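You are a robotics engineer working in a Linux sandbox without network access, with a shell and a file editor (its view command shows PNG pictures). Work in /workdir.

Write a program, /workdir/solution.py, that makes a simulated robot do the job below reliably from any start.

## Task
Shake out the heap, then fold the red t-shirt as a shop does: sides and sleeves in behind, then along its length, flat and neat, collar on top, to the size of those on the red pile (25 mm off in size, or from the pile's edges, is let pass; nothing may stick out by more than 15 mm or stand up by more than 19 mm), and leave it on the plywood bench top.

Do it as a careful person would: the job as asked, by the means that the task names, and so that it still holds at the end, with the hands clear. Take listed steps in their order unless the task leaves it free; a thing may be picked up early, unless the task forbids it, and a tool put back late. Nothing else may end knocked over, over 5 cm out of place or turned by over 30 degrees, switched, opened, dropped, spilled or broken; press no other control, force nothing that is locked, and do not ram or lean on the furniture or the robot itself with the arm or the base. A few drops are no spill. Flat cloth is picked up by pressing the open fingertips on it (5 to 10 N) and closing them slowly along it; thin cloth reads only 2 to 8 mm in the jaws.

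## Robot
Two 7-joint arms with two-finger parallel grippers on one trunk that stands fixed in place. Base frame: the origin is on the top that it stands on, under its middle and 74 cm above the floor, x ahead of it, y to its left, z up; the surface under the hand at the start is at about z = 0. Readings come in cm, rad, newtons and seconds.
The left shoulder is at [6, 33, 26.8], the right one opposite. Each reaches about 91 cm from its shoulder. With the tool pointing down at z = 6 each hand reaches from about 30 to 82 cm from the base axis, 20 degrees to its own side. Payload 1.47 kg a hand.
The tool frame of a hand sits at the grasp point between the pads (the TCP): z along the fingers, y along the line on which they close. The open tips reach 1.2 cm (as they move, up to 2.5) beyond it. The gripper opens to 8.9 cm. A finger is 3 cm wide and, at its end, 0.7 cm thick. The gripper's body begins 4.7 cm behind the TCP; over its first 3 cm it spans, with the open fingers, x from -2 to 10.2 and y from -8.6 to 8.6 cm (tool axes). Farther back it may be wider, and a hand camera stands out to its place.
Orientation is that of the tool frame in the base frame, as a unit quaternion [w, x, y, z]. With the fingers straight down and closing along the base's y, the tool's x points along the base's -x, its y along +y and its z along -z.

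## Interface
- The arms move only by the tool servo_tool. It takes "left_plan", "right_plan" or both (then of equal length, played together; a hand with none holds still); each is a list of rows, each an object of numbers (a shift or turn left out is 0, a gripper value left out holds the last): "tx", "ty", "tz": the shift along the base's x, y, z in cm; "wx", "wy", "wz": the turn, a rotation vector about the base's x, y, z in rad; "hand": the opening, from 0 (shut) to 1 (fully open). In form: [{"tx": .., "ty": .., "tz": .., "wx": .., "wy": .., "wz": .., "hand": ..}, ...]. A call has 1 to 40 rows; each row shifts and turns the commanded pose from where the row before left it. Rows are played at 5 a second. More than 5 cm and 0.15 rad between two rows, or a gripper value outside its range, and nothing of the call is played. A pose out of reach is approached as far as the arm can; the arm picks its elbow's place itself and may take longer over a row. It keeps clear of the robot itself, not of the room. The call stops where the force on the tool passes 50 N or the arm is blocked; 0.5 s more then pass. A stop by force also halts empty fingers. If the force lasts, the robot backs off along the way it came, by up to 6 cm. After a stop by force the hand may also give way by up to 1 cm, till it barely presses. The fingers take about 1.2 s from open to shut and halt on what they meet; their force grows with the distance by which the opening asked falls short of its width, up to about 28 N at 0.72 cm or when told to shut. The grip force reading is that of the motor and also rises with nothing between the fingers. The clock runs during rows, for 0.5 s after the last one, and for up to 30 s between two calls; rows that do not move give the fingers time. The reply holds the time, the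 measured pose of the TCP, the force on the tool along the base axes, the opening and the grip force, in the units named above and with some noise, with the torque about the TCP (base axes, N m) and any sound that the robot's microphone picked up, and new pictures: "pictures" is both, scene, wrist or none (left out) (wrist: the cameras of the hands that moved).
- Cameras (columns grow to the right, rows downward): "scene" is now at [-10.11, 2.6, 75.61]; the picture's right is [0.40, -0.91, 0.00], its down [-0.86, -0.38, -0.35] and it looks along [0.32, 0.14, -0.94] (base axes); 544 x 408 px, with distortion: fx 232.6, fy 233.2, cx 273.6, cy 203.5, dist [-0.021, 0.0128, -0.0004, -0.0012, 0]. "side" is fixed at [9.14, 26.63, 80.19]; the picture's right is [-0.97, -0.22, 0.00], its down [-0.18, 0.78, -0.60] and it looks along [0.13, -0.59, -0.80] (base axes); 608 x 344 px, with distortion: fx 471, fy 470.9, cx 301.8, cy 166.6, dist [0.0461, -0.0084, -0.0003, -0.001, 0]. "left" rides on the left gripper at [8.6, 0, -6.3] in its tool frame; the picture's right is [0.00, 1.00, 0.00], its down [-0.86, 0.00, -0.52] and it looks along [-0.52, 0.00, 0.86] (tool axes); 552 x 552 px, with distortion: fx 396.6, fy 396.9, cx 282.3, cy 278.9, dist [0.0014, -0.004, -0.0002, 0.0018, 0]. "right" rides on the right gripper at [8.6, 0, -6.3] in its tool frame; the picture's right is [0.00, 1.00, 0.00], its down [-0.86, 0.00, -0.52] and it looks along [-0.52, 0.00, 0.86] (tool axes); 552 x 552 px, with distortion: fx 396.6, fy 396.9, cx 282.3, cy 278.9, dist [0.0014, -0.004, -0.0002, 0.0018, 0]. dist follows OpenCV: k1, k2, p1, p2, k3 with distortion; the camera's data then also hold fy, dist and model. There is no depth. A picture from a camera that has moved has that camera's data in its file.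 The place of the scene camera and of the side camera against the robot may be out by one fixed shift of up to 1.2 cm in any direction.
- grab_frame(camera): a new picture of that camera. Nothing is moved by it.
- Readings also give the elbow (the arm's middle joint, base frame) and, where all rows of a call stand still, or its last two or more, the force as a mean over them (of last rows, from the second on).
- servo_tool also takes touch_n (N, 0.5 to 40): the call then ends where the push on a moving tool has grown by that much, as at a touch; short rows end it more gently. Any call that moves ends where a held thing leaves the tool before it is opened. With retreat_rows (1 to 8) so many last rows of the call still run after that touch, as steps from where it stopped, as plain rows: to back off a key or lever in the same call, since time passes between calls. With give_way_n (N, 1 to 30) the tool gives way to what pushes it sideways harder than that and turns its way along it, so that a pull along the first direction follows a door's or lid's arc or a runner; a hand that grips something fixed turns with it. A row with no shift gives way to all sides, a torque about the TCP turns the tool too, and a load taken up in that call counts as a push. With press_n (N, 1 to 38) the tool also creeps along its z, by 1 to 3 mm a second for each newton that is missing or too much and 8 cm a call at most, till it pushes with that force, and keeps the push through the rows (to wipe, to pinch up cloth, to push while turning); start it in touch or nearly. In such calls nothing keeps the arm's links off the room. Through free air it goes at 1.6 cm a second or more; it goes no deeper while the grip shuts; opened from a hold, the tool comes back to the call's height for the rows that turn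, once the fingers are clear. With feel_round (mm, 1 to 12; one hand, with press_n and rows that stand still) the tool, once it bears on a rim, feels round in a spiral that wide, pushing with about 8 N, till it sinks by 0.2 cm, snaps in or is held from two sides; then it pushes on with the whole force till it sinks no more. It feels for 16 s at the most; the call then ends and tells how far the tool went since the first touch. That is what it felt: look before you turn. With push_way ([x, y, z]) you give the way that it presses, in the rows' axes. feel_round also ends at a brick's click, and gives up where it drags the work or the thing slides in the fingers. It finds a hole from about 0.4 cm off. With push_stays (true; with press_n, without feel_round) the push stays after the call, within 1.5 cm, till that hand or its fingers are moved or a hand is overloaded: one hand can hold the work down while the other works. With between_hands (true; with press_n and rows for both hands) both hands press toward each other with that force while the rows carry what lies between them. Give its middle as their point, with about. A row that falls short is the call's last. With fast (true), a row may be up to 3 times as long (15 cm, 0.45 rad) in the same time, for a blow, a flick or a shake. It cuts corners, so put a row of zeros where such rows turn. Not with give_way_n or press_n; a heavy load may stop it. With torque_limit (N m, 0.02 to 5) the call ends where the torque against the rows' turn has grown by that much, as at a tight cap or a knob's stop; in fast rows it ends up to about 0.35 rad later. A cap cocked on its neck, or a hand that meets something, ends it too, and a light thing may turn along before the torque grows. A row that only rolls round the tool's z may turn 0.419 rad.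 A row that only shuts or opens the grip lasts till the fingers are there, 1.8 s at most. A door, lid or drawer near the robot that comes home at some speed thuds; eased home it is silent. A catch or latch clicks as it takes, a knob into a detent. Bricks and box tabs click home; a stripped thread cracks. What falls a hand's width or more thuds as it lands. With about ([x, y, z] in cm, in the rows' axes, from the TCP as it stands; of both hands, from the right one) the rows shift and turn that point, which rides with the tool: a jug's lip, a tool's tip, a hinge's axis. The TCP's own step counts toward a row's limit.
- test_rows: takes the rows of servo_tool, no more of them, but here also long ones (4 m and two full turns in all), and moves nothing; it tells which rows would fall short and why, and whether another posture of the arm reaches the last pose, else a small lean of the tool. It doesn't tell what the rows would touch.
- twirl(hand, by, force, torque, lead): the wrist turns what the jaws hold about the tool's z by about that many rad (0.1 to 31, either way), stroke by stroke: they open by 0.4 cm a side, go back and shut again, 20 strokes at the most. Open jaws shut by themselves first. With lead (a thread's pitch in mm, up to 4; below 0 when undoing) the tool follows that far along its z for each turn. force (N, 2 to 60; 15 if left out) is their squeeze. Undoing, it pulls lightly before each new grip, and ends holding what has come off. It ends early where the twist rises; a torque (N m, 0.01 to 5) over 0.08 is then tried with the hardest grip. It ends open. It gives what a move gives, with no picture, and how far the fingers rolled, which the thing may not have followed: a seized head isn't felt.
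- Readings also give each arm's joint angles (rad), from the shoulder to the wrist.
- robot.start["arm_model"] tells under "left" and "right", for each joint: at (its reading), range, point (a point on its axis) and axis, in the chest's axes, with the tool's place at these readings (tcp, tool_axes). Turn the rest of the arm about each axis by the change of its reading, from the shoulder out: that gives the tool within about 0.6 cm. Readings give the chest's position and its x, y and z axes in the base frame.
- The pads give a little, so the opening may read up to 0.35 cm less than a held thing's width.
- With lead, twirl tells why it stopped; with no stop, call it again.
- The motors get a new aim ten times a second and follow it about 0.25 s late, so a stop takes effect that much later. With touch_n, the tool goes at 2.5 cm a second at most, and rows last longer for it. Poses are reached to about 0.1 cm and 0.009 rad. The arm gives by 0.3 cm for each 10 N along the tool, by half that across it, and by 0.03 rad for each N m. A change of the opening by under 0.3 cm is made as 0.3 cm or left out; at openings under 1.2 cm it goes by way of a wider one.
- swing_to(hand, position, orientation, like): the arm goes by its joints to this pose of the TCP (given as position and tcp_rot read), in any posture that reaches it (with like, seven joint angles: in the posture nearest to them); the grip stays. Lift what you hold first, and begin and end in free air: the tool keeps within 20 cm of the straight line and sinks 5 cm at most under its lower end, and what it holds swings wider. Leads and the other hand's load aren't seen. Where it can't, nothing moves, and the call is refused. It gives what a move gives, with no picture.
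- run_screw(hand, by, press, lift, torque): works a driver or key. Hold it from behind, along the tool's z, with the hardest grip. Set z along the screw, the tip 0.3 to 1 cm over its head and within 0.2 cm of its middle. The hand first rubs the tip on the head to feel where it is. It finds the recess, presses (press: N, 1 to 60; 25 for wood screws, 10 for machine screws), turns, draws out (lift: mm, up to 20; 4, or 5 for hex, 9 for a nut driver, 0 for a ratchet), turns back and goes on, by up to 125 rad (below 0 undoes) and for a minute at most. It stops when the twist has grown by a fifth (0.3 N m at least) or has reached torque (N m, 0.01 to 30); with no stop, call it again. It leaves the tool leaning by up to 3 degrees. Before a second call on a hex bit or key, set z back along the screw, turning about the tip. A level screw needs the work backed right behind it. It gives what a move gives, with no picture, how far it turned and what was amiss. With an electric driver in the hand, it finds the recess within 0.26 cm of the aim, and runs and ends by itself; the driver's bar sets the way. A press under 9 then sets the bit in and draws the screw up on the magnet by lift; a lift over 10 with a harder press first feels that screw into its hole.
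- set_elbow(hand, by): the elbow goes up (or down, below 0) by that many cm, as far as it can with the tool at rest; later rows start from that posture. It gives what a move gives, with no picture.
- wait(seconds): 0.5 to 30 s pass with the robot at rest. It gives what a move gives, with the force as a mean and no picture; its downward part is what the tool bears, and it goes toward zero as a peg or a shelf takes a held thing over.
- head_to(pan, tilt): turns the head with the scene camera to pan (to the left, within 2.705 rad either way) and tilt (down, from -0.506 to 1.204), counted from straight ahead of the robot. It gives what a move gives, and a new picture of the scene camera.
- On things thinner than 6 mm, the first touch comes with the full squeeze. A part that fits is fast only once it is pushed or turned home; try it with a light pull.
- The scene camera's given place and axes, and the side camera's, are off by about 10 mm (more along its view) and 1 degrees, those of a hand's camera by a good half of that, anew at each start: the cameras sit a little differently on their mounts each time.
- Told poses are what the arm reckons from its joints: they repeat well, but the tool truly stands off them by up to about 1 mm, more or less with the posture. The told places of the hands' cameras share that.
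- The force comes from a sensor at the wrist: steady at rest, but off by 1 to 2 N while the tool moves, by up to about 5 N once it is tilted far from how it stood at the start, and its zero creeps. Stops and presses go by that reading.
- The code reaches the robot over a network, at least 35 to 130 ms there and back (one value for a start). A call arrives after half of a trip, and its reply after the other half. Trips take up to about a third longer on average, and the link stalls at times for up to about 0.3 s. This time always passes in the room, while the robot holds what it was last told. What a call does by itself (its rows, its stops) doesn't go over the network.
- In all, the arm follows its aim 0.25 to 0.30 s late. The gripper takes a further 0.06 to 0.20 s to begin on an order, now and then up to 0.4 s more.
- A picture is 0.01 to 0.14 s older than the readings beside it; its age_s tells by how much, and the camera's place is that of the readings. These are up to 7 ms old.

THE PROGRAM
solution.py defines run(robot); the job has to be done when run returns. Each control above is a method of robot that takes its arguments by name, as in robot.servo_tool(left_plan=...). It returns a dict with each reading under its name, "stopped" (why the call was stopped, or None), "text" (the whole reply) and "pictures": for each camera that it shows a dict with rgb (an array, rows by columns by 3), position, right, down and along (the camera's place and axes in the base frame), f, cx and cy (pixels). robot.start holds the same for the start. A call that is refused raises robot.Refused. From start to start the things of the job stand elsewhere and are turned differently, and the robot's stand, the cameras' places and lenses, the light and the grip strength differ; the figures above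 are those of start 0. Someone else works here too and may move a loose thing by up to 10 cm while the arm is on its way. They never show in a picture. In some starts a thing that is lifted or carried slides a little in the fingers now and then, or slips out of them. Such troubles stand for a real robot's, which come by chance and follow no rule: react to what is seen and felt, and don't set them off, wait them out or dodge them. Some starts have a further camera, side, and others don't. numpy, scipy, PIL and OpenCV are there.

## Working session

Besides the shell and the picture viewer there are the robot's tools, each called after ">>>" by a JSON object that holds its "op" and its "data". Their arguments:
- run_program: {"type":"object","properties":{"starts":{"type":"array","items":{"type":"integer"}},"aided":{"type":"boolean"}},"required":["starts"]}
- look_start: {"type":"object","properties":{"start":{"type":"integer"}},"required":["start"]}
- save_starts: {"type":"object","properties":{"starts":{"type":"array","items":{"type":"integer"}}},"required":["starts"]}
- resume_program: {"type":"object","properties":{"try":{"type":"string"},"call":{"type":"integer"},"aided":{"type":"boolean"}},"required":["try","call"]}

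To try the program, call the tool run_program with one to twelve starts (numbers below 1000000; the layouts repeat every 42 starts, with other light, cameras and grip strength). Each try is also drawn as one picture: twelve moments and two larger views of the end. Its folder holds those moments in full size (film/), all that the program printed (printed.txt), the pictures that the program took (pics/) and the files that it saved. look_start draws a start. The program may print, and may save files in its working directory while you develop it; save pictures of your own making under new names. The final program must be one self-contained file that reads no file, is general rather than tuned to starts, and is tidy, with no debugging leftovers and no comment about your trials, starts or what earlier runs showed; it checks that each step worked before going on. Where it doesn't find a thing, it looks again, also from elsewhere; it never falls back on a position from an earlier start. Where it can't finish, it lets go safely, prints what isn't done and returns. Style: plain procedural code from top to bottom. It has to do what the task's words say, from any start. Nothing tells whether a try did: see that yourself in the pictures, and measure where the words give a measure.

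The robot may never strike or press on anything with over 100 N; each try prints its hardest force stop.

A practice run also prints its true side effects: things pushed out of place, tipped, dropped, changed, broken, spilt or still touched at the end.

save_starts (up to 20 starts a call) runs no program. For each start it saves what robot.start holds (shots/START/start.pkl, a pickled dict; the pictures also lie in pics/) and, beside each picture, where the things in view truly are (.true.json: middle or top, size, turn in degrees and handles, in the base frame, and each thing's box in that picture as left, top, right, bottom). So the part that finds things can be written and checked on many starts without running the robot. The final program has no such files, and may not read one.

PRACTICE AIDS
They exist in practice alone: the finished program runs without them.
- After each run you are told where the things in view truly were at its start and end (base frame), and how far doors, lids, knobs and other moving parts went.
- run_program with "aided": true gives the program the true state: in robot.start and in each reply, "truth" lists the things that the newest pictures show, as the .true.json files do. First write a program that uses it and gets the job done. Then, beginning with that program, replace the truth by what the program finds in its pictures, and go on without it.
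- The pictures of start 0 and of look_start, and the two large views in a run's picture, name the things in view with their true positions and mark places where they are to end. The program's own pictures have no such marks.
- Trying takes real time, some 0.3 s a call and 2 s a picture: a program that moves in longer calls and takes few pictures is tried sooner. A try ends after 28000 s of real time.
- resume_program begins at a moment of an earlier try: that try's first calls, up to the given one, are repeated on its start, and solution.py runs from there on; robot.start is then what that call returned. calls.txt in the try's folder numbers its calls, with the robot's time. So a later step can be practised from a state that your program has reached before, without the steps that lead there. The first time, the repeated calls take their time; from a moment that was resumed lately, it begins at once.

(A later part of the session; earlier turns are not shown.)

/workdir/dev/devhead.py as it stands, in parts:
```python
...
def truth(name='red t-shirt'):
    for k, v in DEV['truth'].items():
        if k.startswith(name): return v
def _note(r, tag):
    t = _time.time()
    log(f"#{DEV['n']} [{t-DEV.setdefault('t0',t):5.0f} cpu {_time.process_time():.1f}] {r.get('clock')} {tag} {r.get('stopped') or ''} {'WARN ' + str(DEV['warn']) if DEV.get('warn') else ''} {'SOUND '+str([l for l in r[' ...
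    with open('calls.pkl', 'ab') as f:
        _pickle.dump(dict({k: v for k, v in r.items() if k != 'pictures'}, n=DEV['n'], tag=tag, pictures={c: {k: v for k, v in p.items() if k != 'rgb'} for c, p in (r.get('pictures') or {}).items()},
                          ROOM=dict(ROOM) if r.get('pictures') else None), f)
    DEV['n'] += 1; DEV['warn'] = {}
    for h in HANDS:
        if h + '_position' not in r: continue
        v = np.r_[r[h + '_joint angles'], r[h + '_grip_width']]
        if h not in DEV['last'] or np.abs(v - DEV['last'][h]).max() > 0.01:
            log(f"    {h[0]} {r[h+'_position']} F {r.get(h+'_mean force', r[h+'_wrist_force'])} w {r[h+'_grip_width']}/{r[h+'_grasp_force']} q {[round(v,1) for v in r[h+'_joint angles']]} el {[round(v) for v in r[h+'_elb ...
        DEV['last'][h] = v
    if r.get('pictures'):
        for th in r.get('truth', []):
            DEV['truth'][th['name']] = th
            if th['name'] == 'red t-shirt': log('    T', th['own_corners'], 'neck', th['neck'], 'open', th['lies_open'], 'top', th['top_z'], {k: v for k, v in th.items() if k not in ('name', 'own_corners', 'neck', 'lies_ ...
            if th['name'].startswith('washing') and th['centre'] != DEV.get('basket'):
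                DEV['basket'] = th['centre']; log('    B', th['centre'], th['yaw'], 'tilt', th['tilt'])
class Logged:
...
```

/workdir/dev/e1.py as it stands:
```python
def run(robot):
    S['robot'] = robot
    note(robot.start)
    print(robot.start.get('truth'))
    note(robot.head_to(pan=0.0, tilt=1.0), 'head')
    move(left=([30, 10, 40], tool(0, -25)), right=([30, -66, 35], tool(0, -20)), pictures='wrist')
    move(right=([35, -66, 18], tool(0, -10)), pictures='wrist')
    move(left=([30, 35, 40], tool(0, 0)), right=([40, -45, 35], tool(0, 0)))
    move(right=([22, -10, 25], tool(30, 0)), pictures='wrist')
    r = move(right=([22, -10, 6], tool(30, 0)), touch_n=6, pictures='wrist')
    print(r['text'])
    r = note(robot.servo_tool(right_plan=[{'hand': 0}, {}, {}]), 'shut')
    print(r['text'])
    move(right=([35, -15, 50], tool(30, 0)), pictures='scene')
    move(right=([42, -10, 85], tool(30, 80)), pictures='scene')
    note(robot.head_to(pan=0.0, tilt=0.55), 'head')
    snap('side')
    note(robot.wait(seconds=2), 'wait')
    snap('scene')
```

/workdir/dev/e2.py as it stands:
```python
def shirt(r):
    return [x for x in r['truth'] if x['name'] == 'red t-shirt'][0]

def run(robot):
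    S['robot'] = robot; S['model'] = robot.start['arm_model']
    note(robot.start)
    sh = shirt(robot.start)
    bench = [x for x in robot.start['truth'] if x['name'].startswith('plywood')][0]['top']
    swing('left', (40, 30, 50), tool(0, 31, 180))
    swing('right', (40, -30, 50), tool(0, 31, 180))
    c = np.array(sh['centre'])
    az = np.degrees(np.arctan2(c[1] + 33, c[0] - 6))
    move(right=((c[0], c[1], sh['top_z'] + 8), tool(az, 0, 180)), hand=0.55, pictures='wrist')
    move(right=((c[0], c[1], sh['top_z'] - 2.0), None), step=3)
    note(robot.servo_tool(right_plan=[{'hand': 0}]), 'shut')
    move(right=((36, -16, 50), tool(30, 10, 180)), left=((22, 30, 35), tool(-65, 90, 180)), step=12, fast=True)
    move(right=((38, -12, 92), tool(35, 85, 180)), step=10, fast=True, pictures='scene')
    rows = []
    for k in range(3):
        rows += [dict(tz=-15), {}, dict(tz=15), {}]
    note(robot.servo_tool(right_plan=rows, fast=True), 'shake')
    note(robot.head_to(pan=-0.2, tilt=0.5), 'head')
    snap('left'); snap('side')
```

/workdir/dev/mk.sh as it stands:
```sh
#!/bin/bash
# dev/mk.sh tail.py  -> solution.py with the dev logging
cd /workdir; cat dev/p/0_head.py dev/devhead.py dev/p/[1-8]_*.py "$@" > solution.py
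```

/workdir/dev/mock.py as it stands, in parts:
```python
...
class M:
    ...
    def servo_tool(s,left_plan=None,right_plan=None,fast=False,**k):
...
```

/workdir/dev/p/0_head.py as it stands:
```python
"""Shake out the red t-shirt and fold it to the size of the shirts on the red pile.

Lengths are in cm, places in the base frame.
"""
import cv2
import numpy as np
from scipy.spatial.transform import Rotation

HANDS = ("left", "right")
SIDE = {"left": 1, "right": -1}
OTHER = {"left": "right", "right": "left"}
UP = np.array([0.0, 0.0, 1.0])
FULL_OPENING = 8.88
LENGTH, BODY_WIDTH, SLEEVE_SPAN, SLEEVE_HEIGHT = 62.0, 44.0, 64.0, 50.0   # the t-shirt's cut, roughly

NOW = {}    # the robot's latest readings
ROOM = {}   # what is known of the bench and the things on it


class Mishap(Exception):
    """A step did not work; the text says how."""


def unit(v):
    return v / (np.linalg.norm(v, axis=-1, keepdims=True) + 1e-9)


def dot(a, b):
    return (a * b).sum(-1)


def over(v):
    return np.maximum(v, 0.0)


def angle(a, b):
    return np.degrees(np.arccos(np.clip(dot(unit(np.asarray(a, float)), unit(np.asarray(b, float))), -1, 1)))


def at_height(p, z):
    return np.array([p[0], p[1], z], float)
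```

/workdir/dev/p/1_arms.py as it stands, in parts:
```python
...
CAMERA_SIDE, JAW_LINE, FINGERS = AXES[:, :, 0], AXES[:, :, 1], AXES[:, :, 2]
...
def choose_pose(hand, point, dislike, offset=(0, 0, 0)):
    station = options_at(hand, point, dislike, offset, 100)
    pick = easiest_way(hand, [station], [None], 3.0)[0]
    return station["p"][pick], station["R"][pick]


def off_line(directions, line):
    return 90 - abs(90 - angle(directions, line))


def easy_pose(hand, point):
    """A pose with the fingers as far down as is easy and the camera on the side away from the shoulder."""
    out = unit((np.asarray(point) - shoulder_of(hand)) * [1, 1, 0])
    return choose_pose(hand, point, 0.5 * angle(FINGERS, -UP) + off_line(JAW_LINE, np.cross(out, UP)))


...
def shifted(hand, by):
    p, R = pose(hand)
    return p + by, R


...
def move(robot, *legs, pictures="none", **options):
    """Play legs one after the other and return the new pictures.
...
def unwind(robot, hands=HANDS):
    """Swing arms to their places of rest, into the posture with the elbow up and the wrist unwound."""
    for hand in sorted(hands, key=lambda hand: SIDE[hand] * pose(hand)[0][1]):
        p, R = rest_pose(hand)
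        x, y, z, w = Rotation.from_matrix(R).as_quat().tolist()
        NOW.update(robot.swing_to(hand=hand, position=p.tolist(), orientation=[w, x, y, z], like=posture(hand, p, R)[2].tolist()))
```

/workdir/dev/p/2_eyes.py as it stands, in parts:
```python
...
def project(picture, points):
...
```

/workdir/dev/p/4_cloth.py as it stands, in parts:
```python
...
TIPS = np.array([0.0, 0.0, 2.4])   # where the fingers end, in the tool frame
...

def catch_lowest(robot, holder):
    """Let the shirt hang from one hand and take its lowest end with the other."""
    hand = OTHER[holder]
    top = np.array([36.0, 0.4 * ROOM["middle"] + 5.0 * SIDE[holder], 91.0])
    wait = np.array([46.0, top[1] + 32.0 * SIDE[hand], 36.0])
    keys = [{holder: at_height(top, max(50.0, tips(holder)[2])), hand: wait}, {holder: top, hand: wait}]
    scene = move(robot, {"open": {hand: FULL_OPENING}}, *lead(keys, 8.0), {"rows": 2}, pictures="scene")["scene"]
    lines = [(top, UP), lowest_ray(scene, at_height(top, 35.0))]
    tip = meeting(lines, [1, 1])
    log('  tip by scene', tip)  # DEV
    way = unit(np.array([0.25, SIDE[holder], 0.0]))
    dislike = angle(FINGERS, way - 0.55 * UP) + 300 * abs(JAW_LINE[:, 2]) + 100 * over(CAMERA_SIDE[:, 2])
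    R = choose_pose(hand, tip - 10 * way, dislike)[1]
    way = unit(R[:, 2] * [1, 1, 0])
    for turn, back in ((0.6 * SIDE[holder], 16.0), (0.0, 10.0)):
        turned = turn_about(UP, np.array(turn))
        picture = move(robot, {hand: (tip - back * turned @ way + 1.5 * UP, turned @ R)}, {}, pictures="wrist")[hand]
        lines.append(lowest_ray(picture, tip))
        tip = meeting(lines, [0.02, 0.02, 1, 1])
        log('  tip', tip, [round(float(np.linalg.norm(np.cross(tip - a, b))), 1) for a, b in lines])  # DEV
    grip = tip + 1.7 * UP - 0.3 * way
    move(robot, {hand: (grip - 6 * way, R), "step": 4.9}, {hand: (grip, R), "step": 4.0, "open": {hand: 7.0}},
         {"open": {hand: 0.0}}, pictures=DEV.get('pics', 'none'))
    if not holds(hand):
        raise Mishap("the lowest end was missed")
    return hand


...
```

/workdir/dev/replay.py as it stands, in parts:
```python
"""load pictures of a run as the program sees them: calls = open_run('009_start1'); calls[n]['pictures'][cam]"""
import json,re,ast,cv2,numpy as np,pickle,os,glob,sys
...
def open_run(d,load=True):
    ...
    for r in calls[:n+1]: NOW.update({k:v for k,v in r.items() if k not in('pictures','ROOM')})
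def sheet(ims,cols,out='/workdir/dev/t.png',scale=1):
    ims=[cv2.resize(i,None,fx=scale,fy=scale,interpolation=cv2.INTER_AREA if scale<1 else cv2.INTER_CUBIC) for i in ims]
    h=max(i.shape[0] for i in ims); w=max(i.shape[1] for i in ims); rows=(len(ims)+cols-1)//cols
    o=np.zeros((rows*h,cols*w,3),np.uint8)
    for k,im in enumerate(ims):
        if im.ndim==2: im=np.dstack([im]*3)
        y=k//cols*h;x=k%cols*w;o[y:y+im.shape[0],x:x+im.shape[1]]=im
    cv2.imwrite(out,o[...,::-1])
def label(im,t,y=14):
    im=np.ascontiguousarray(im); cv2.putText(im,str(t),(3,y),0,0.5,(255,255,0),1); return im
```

```bash
cd /workdir; grep -n -A22 'def pinch' dev/lib1.py | head -60; python3 - <<'E'
import pickle
def calls(d):
    c=[];f=open(f'/workdir/runs/{d}/calls.pkl','rb')
    while True:
        try:c.append(pickle.load(f))
        except Exception:break
    return c
c=calls('010_start0')
print(c[62]['text'][:1500]); 
for s in (0,15,17,21,6,11,23,39):
    c=calls(f'010_start{s}')
    for a,b in zip(c,c[1:]):
        if b['tag'].startswith('8rows pinch') and a['tag'].split()[1].startswith('pinch'):
            h=max(('left','right'),key=lambda h:abs(a[h+'_grip_width']-b[h+'_grip_width']))
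            print(s,b['n'],round(b['clock']-a['clock'],1),h,a[h+'_position'],b[h+'_position'],b[h+'_grip_width'],b[h+'_grasp_force'],b[h+'_wrist_force'],b['stopped'])
E
```

```text
clock: 194.4
left_position: [63.64, 27.64, 17.3]
left_tcp_rot: [-0.104, 0.919, -0.378, 0.045]
left_wrist_force: [-0.1, -0.3, -0.6]
left_mean force: [-0.16, -0.29, -0.66]
left_wrist_torque: [0.01, 0.01, 0.02]
left_grip_width: 0.36
left_grasp_force: 25.7
left_joint angles: [0.211, 0.319, -0.068, 1.838, -0.211, 0.859, -0.504]
left_elbow: [19.89, 30.41, 52.98]
right_position: [31.4, 30.32, 2.69]
right_tcp_rot: [0.002, 0.427, 0.904, 0.002]
right_wrist_force: [1.0, 0.7, 6.9]
right_mean force: [0.72, 0.54, 6.39]
right_wrist_torque: [-0.04, -0.13, 0.01]
right_grip_width: 0.77
right_grasp_force: 3.6
right_joint angles: [0.724, 1.196, 0.901, 1.089, -0.894, 1.218, -0.703]
right_elbow: [24.61, -11.1, 34.51]
right joints allow a turn about the tool's z of: [4.363, -2.443]
chest position: [0.01, -0.02, 26.8]
chest axes: [[1.0, 0.0, 0.0001], [0.0, 1.0, 0.0001], [-0.0001, -0.0001, 1.0]]
head pan, tilt: [-0.058, 0.799]
0 23 3.5 right [26.47, -9.85, 3.75] [26.54, -9.69, 3.83] 0.67 23.7 [0.8, 1.6, 7.4] None
0 55 3.8 left [44.6, 10.51, 3.34] [44.84, 10.5, 2.81] 0.36 25.5 [0.5, 1.4, 8.2] None
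0 62 8.6 right [31.28, 30.08, 3.28] [31.4, 30.32, 2.69] 0.77 3.6 [1.0, 0.7, 6.9] None
15 23 3.9 right [26.0, -1.78, 3.68] [26.09, -1.65, 2.91] 0.59 18.7 [0.2, 0.8, 7.1] None
15 39 8.2 left [24.35, 5.61, 3.58] [24.48, 5.4, 2.94] 0.53 3.5 [1.0, -0.6, 6.8] None
15 51 4.2 left [26.15, 8.51, 3.59] [26.27, 8.35, 2.93] 0.35 25.5 [-0.7, 1.0, 7.6] None
15 58 3.6 right [31.38, 20.48, 3.25] [31.47, 20.68, 2.96] 0.48 19.7 [-0.8, -0.9, 6.4] None
17 47 5.6 right [22.68, -19.96, 3.73] [22.87, -19.88, 3.32] 1.04 20.8 [-0.1, 0.7, 7.9] None
17 67 8.1 left [24.97, -29.75, 3.32] [25.0, -29.88, 2.87] 0.87 3.2 [-0.5, 1.2, 7.0] None
21 23 8.7 right [26.14, -1.79, 3.5] [26.24, -1.61, 2.91] 0.65 12.4 [-1.4, 1.5, 7.5] None
21 47 4.1 left [27.33, -4.71, 3.6] [27.45, -4.86, 2.92] 0.36 21.9 [1.0, 0.2, 6.3] None
21 54 8.2 right [30.57, 17.64, 3.28] [30.64, 17.82, 2.9] 0.76 3.2 [0.1, 0.8, 6.9] None
6 23 4.4 right [44.16, -32.37, 3.68] [44.19, -32.4, 3.41] 1.17 19.9 [-0.6, -1.1, 7.2] None
6 40 12.7 left [25.63, -44.9, 3.56] [25.78, -44.96, 2.89] 0.84 2.6 [-0.2, 0.1, 6.4] None
6 64 2.1 left [27.83, -50.66, 6.78] [27.75, -50.56, 5.94] 2.76 0.1 [0.1, -0.5, 0.3] None
11 23 3.5 right [27.84, -5.7, 3.64] [27.88, -5.66, 2.69] 0.0 21.5 [-2.0, 0.0, 6.3] None
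11 28 4.4 left [32.18, 14.91, 3.58] [32.29, 14.79, 3.24] 0.46 27.0 [0.7, 1.0, 7.2] None
23 23 8.0 right [29.86, -41.97, 3.66] [30.12, -42.09, 3.22] 0.65 10.6 [0.9, -0.2, 6.9] None
39 23 8.2 right [30.04, -33.13, 3.55] [30.24, -33.15, 3.04] 0.64 13.8 [1.2, 0.6, 5.6] None
```

```bash
cd /workdir; grep -n -B6 -A8 'press_n' dev/lib0.py dev/lib1.py dev/e1.py dev/e2.py dev/e3.py dev/base.py | cut -c1-220 | head -90; ls runs; grep -h -A2 -E 'pinch|grasp' runs/008_start*/log.txt | cut -c1-170 | head -40
```

```text
dev/e3.py-39-
dev/e3.py-40-def pinch(h, p, R, w=5.0):
dev/e3.py-41-    z = -R[2, 2] * tip_reach(w) + 1.5 * abs(R[2, 0])
dev/e3.py-42-    at = np.r_[p[:2] - tip_reach(w) * R[:2, 2], z]
dev/e3.py-43-    go({h: (at + [0, 0, 5], R), h + '_hand': w / 8.88}, {h: (at + [0, 0, 0.4], R), 'rows': 2}, tag='down')
dev/e3.py-44-    rows = [{}, {}] + [{'hand': float(v)} for v in np.linspace(w / 8.88, 0, 7)[1:]] + [{}]
dev/e3.py:45:    return note(S['robot'].servo_tool(**{h + '_plan': rows}, press_n=7), 'pinch')
dev/e3.py-46-
dev/e3.py-47-def look_pose(h, p, z=22):
dev/e3.py-48-    yaw = heading(h, p)
dev/e3.py-49-    R = tool(yaw, 15)
dev/e3.py-50-    return np.array([p[0], p[1], z]), R
dev/e3.py-51-
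dev/e3.py-52-def run(robot):
dev/e3.py-53-    S['robot'] = robot; S['model'] = robot.start['arm_model']
004_start11
005_start1
006_start1
006_start16
006_start2
006_start3
007_start1
007_start11
007_start13
007_start16
007_start19
007_start2
007_start3
007_start5
008_start0
008_start1
008_start11
008_start15
008_start17
008_start19
008_start21
008_start23
008_start25
008_start28
008_start39
008_start6
009_start0
009_start1
009_start11
009_start15
009_start17
009_start19
009_start2
009_start21
009_start23
009_start39
009_start5
009_start6
010_start0
010_start1
010_start11
010_start15
010_start17
010_start19
010_start2
010_start21
010_start23
010_start39
010_start5
010_start6
```

```bash
cd /workdir; ls runs/008_start0; grep -h -B3 -A2 -E 'pinch' runs/008_start{0,1,11,15}/{log,printed}.txt 2>/dev/null | cut -c1-190 | head -50; sed -n 1,12p runs/010_start0/calls.txt | cut -c1-200; grep -n -E '^ *(55|62)\b' runs/010_start0/calls.txt | cut -c1-600
```

```text
calls.txt
film
film.png
log.txt
pics
printed.txt
solution.py
1 3.6 s swing_to
2 7.4 s swing_to
3 9.3 s servo_tool
4 11.4 s servo_tool
5 13.3 s servo_tool
6 15.2 s servo_tool
7 18.3 s servo_tool
8 19.8 s servo_tool
9 23.1 s servo_tool
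10 24.6 s servo_tool
11 27.2 s servo_tool
12 31.2 s servo_tool
55:55 163.7 s servo_tool
62:62 194.4 s servo_tool
```

```bash
cd /workdir; grep -n -i -E 'def pinch|press_n' runs/008_start0/solution.py | head; grep -h -E '^#' runs/008_start0/log.txt | cut -c1-120 | head -30; for s in runs/00[78]_start*; do grep -A2 -E 'rows.*pinch| pinch' $s/log.txt | grep -E '^#| w ' | cut -c1-110 | head -6; done | head -60
```

```text
#0 [    0] 0.0 start  
#1 [    5] 3.5 swing_to unwind  
#2 [    9] 7.5 swing_to unwind  
#3 [   13] 8.9 4rows survey_views  
#4 [   16] 10.4 4rows survey_views  
#5 [   19] 11.6 2rows survey_views  
#6 [   23] 13.3 5rows survey_views  
#7 [   26] 15.1 head_to   
#8 [   29] 17.1 head_to   
#10 [  415] 31.2 pinch 
    l [28.71, -5.83, 2.78] F [-0.11, -0.61, 6.92] w 0.84 q [0.45, 0.35, 0.56, 2.33, -0.38, 0.53, 1.1] el [17, 
#11 [  452] 32.6 let go 
#17 [  778] 53.0 pinch 
    r [31.87, -16.47, 2.8] F [-0.64, -0.07, 7.07] w 0.67 q [-0.01, -0.09, 0.62, 2.84, 0.15, 0.37, 0.67] el [8,
#18 [  819] 54.5 let go 
#10 [  308] 27.1 pinch 
    r [33.99, 7.27, 3.15] F [0.01, -1.31, 7.38] w 0.72 q [0.51, 0.43, 0.45, 2.16, -0.34, 0.61, 1.22] el [19, -
#11 [  361] 28.5 let go 
#17 [  715] 49.2 pinch 
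    l [34.94, 6.77, 2.76] F [-0.75, 1.06, 6.87] w 0.84 q [0.17, 0.18, 0.54, 2.55, -0.22, 0.44, 1.1] el [15, 29
#18 [  753] 50.6 let go 
#10 [  344] 28.2 pinch 
    l [35.25, -11.41, 2.68] F [0.15, 1.62, 6.87] w 0.43 q [0.62, 0.54, 0.39, 1.98, -0.33, 0.68, 0.93] el [21, 
#11 [  386] 29.7 let go 
#17 [  677] 46.2 pinch 
    r [30.84, -18.32, 3.13] F [0.25, 0.89, 7.58] w 0.79 q [-0.04, -0.17, 0.65, 2.89, 0.29, 0.39, 0.63] el [5, 
#18 [  744] 48.6 let go 
#10 [  366] 30.2 pinch 
    l [29.34, -16.06, 2.73] F [-0.21, 0.36, 6.82] w 0.4 q [0.79, 0.56, 0.35, 1.94, -0.3, 0.68, 1.54] el [19, 1
#11 [  402] 31.6 let go 
#17 [  658] 46.9 pinch 
    r [30.22, -16.26, 2.92] F [-0.12, 0.89, 7.01] w 0.64 q [0.14, -0.13, 0.51, 2.88, 0.18, 0.37, 0.3] el [6, -
#18 [  712] 49.1 let go 
#10 [  411] 32.0 pinch 
    r [30.14, 12.77, 2.76] F [-0.28, -0.98, 7.01] w 0.86 q [0.72, 0.49, 0.37, 2.05, -0.3, 0.64, 1.21] el [18, 
#11 [  450] 33.4 let go 
#17 [  721] 48.9 pinch 
    l [34.5, 20.16, 2.86] F [0.26, 1.29, 7.11] w 0.32 q [0.17, -0.06, 0.27, 2.82, 0.04, 0.38, -0.01] el [9, 31
#18 [  775] 51.1 let go 
#10 [  323] 28.7 pinch 
    l [27.82, -16.05, 2.74] F [0.4, 0.12, 6.86] w 0.29 q [0.77, 0.55, 0.4, 1.97, -0.33, 0.67, 1.24] el [18, 18
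#11 [  366] 30.2 let go 
#17 [  611] 50.9 pinch 
    r [34.31, -23.97, 2.61] F [0.2, -1.23, 7.02] w 0.89 q [0.07, -0.1, 0.25, 2.87, 0.07, 0.36, 0.24] el [8, -3
#18 [  655] 52.6 let go 
#10 [  457] 33.8 pinch 
    l [32.44, -11.17, 2.98] F [0.25, 0.28, 7.03] w 0.85 q [0.58, 0.5, 0.46, 2.06, -0.35, 0.65, 1.36] el [20, 2
#11 [  509] 36.0 let go 
#17 [  823] 55.4 pinch 
    r [16.7, 0.08, 2.78] F [0.25, -0.85, 7.0] w 0.85 q [-0.4, -0.33, 1.77, 2.66, 0.69, 0.51, 1.07] el [-2, -24
#18 [  853] 56.8 let go 
#10 [  321] 29.6 pinch 
    l [34.92, -19.68, 2.92] F [-0.37, 0.67, 6.93] w 0.77 q [0.81, 0.71, 0.3, 1.66, -0.28, 0.81, 1.2] el [21, 1
#11 [  391] 31.8 let go 
#17 [  615] 45.8 pinch 
    r [48.7, -19.6, 2.73] F [0.15, -1.48, 7.06] w 0.35 q [0.18, 0.29, 0.12, 2.35, -0.08, 0.49, 0.14] el [19, -
#18 [  666] 47.2 let go 
```

```bash
cd /workdir; cat > /tmp/a.py <<'E'
import sys; sys.path.insert(0,'/workdir/dev')
from replay import *
calls=open_run('010_start0')
ims=[]
for r in calls:
    if 'catch_lowest' in r['tag'] and r['pictures'] and r['n']>=31:
        for c,p in r['pictures'].items():
            if c in('right',):
                im=p['rgb'].copy()
                for k,q in enumerate(r['T']['own_corners'] if r['T'] else []):
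                    u=project(p,q); cv2.circle(im,(int(u[0]),int(u[1])),5,(0,255,0),1); cv2.putText(im,str(k),(int(u[0])+5,int(u[1])),0,.6,(0,255,0),1)
                ims.append(label(im,f"{r['n']} {c}"))
                print(r['n'],r['T']['own_corners'],r['right_position'])
sheet(ims[:12],4,scale=0.6)
E
python3 /tmp/a.py
```

```text
31 [[39.2, 11.9, 51.9], [35.6, 1.0, 89.9], [28.4, -3.9, 36.7], [31.9, 11.9, 15.0]] [43.88, -7.13, 12.66]
32 [[40.3, 10.7, 51.7], [35.7, 1.0, 89.9], [26.8, -3.1, 36.8], [33.1, 11.4, 14.9]] [34.2, -4.31, 15.93]
33 [[40.3, 10.2, 51.7], [35.6, 0.9, 90.0], [26.7, -1.0, 36.8], [32.9, 11.6, 15.1]] [32.91, 7.22, 16.65]
36 [[40.7, 9.9, 51.7], [35.5, 0.7, 90.0], [26.8, -1.4, 36.9], [31.8, 11.0, 15.0]] [43.3, -6.14, 14.53]
37 [[41.2, 9.9, 51.8], [35.5, 0.7, 90.0], [26.4, -0.8, 36.9], [32.4, 11.7, 15.0]] [33.18, -3.5, 16.65]
38 [[39.8, 11.2, 51.8], [35.5, 0.7, 90.0], [26.3, 3.4, 36.9], [28.7, 11.9, 15.4]] [32.23, 7.38, 16.98]
41 [[38.8, 11.8, 51.7], [35.6, 0.7, 90.0], [27.1, 0.1, 36.7], [29.3, 9.9, 15.0]] [43.92, -7.14, 12.5]
42 [[39.3, 11.6, 51.7], [35.5, 0.6, 90.0], [26.8, 0.4, 36.7], [29.8, 9.9, 15.0]] [32.26, -5.59, 15.85]
43 [[39.8, 11.9, 51.8], [35.5, 0.7, 90.0], [26.9, 1.8, 36.6], [28.6, 11.4, 15.3]] [29.86, 6.57, 16.9]
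46 [[39.5, 12.0, 51.8], [35.5, 0.7, 90.0], [27.2, 1.6, 36.5], [29.8, 10.3, 15.0]] [43.11, -5.95, 14.77]
47 [[39.1, 12.0, 51.8], [35.5, 0.6, 90.0], [27.0, 1.3, 36.4], [29.0, 10.3, 15.0]] [31.99, -4.23, 16.49]
48 [[41.3, 12.0, 52.0], [35.5, 0.7, 89.9], [26.6, 2.1, 36.4], [26.6, 13.7, 15.7]] [28.99, 8.63, 17.41]
```

View /workdir/dev/t.png

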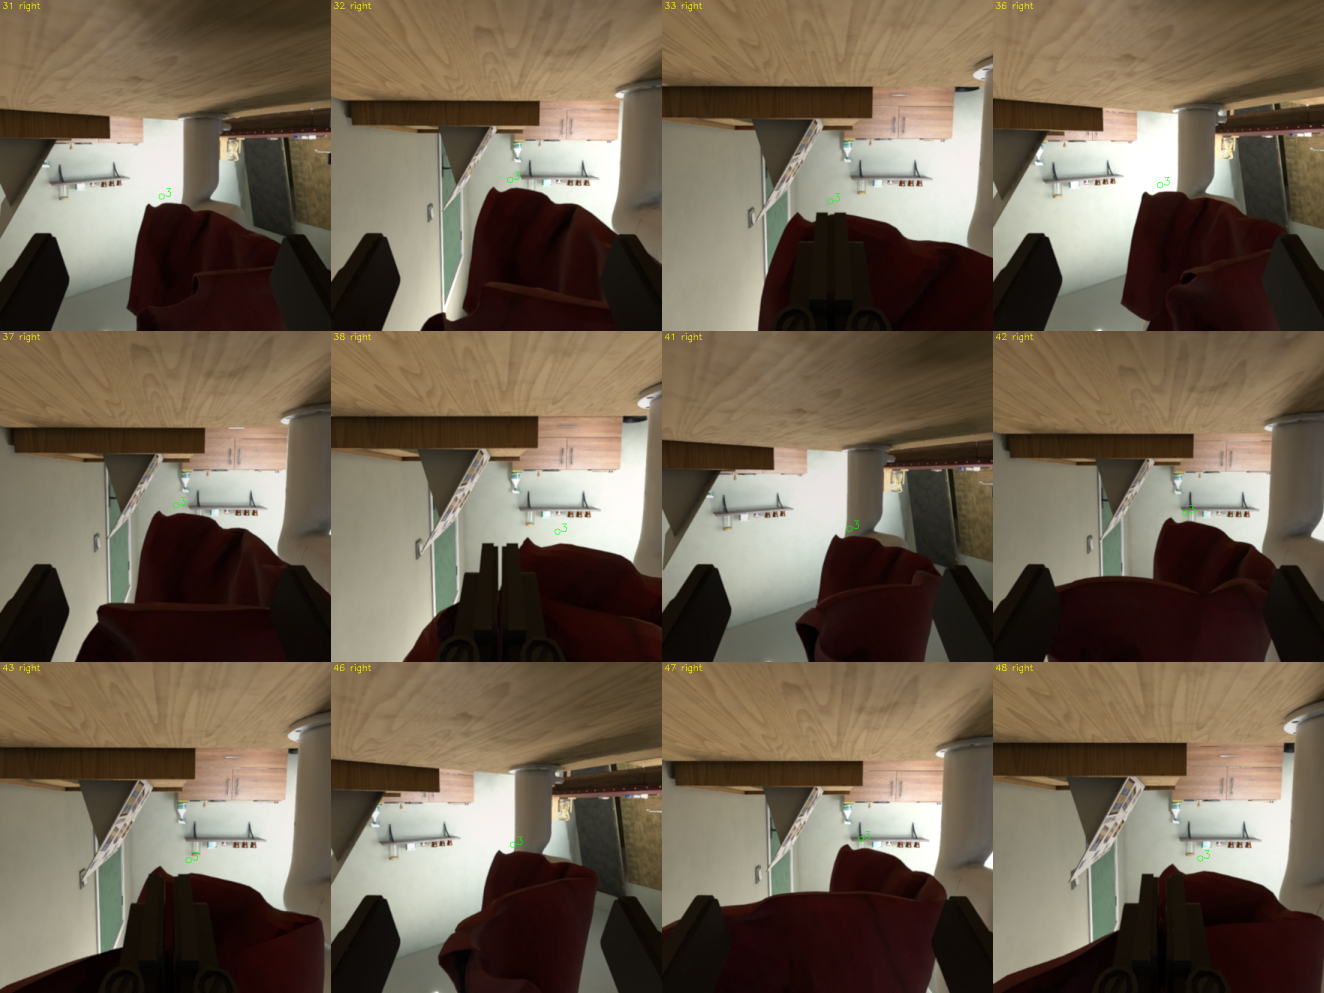

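```bash
cd /workdir; cat > /tmp/a.py <<'E'
import sys; sys.path.insert(0,'/workdir/dev')
from replay import *
ims=[]
for s in (0,15,17,21,6,11,39):
  calls=open_run(f'010_start{s}')
  for r in calls:
    if 'look_down<take_near' in r['tag'] and r['pictures']:
        for c,p in r['pictures'].items():
                im=p['rgb'].copy()
                for k,q in enumerate(r['T']['own_corners']+[r['T']['neck']] if r['T'] else []):
                    u=project(p,q); cv2.circle(im,(int(u[0]),int(u[1])),5,(0,255,0),1); cv2.putText(im,str(k),(int(u[0])+5,int(u[1])),0,.8,(0,255,0),2)
                ims.append(label(im,f"{s} {r['n']} {c}"))
print(len(ims))
sheet(ims[:15],5,scale=0.55)
E
python3 /tmp/a.py
```

```text
15
```

View /workdir/dev/t.png

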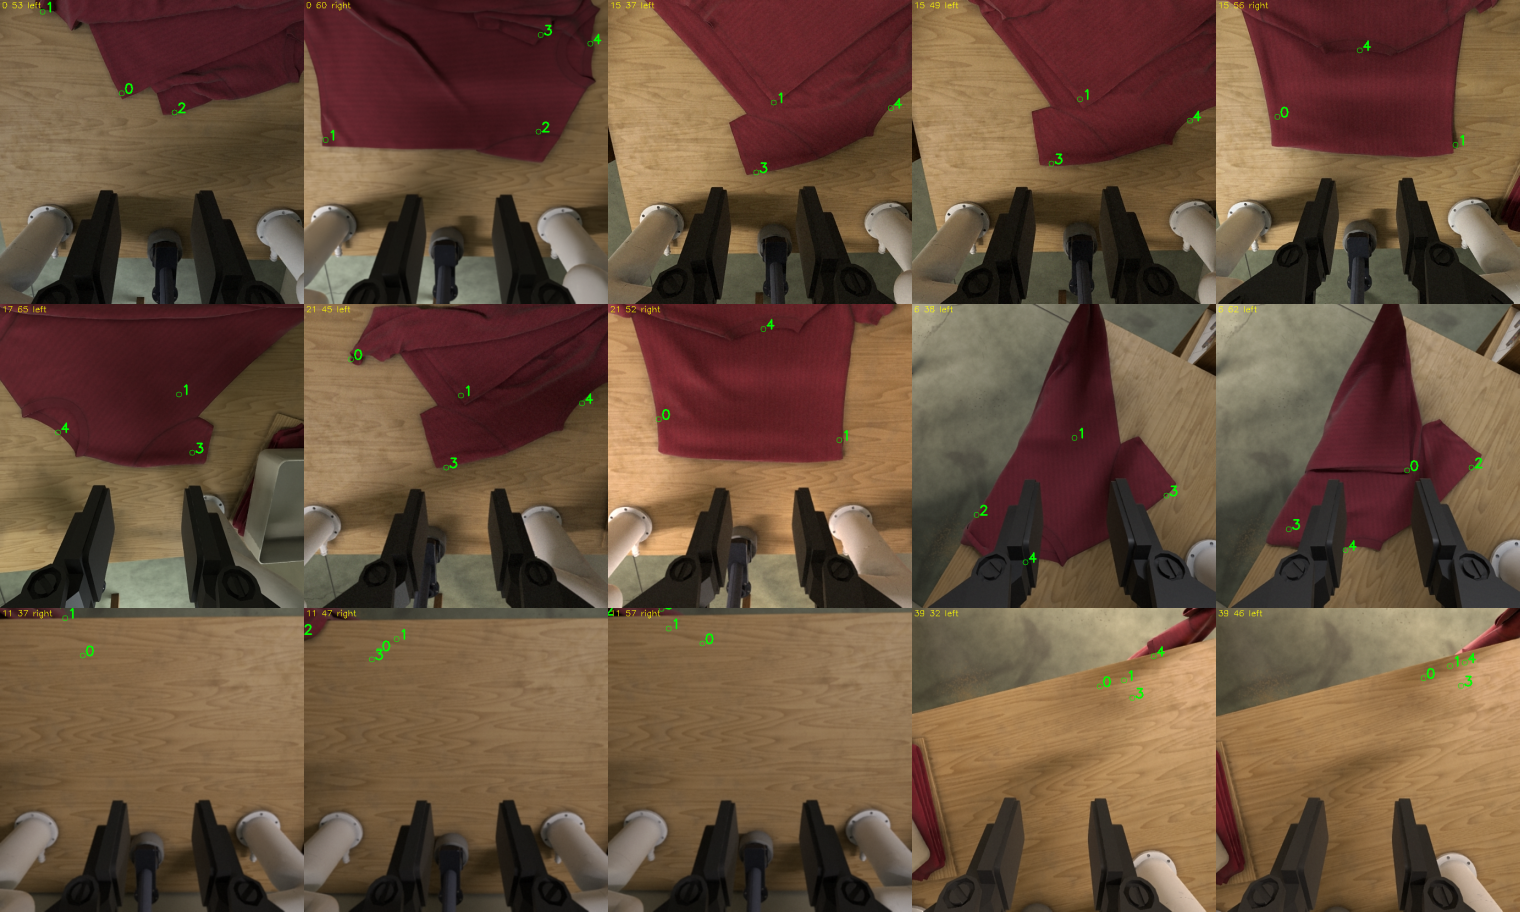

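```bash
cd /workdir; cat > dev/x_pinch.py <<'E'

def run(robot):
    robot = Logged(robot)
    NOW.update(robot.start)
    ROOM.update(arms=robot.start["arm_model"], rounds=0, low=np.array([-20., -80, -0.5]), high=np.array([70., 61, 200]), boxes={'pole': (np.array([-12., -4, 0]), np.array([6., 4, 80]))})
    unwind(robot)
    rng = np.random.default_rng(int(robot.start['pictures']['scene']['rgb'].sum()))
    T = truth(); c = np.array(T['own_corners']); mid = np.array(T['centre'])
    k = 2 if c[2, 2] < 1.5 else 0
    inward = unit((mid - c[k]) * [1, 1, 0]); point = c[k] + 0.5 * inward
    hand = 'right' if point[1] < 10 else 'left'
    upright = 0.6 * angle(FINGERS, -UP) + 2000 * abs(JAW_LINE[:, 2])
    def trial(point, v, tag):
        p, R = choose_pose(hand, at_height(point, 0.9), upright + 1.5 * off_line(JAW_LINE, np.cross(UP, inward)), TIPS)
        move(robot, {hand: (p + 5 * UP, R), 'open': {hand: 4.5}, 'step': 6.0}, {hand: (p, R), 'step': 2.0})
        t = NOW['clock']
        f = lambda ws, **k: [dict(hand=float(w / 8.88), **k) for w in ws]
        rows, n = {'A': (f(np.linspace(4.5, 0, 6)), 7), 'B': (f([0]), 7), 'C': (f(np.linspace(4.5, 0, 6)[1:], tz=0.03) + [{}, {}], 7), 'D': (f([3.0, 1.6, 0]), 5.5)}[v]
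        NOW.update(robot.servo_tool(**{hand + '_plan': [{}, {}] + rows + [{}]}, press_n=n, push_way=[0, 0, -1]))
        a = round(NOW['clock'] - t, 1), NOW[hand + '_grip_width'], NOW[hand + '_grasp_force'], NOW[hand + '_position'][2]
        NOW.update(robot.servo_tool(**{hand + '_plan': [{'tz': 0.6}, {'hand': 0.0}]}))
        print(tag, v, a, 'again', NOW[hand + '_grip_width'], NOW[hand + '_grasp_force'])
        move(robot, {'open': {hand: 4.5}}, {hand: shifted(hand, 4 * UP), 'step': 4.0})
    order = list(rng.permutation(list('ABCD')))
    bare = np.array([50.0, point[1] + 5, 0]) if mid[0] < 25 else np.array([22.0, mid[1] - 14 * SIDE[hand] * -1, 0])
    move(robot, {hand: easy_pose(hand, at_height(bare, 20))})
    if mid[0] < 25:
        for v in order: trial(bare - [0, 12, 0], v, 'bare')
    move(robot, {hand: shifted(hand, 12 * UP)}, {hand: easy_pose(hand, at_height(point, 18))})
    for v in order[:2]: trial(point, v, 'cloth')
E
dev/mk.sh dev/x_pinch.py; python3 dev/mock.py 15 | tail -3; python3 dev/mock.py 39 | tail -3
```

```text
bare B (1.4, 0.4, 25, 3.29) again 0.4 25
cloth D (1.8, 0.4, 25, 3.23) again 0.4 25
cloth A (2.4, 0.4, 25, 3.23) again 0.4 25
cloth C (2.6, 0.4, 25, 3.21) again 0.4 25
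cloth A (2.4, 0.4, 25, 3.05) again 0.4 25
```

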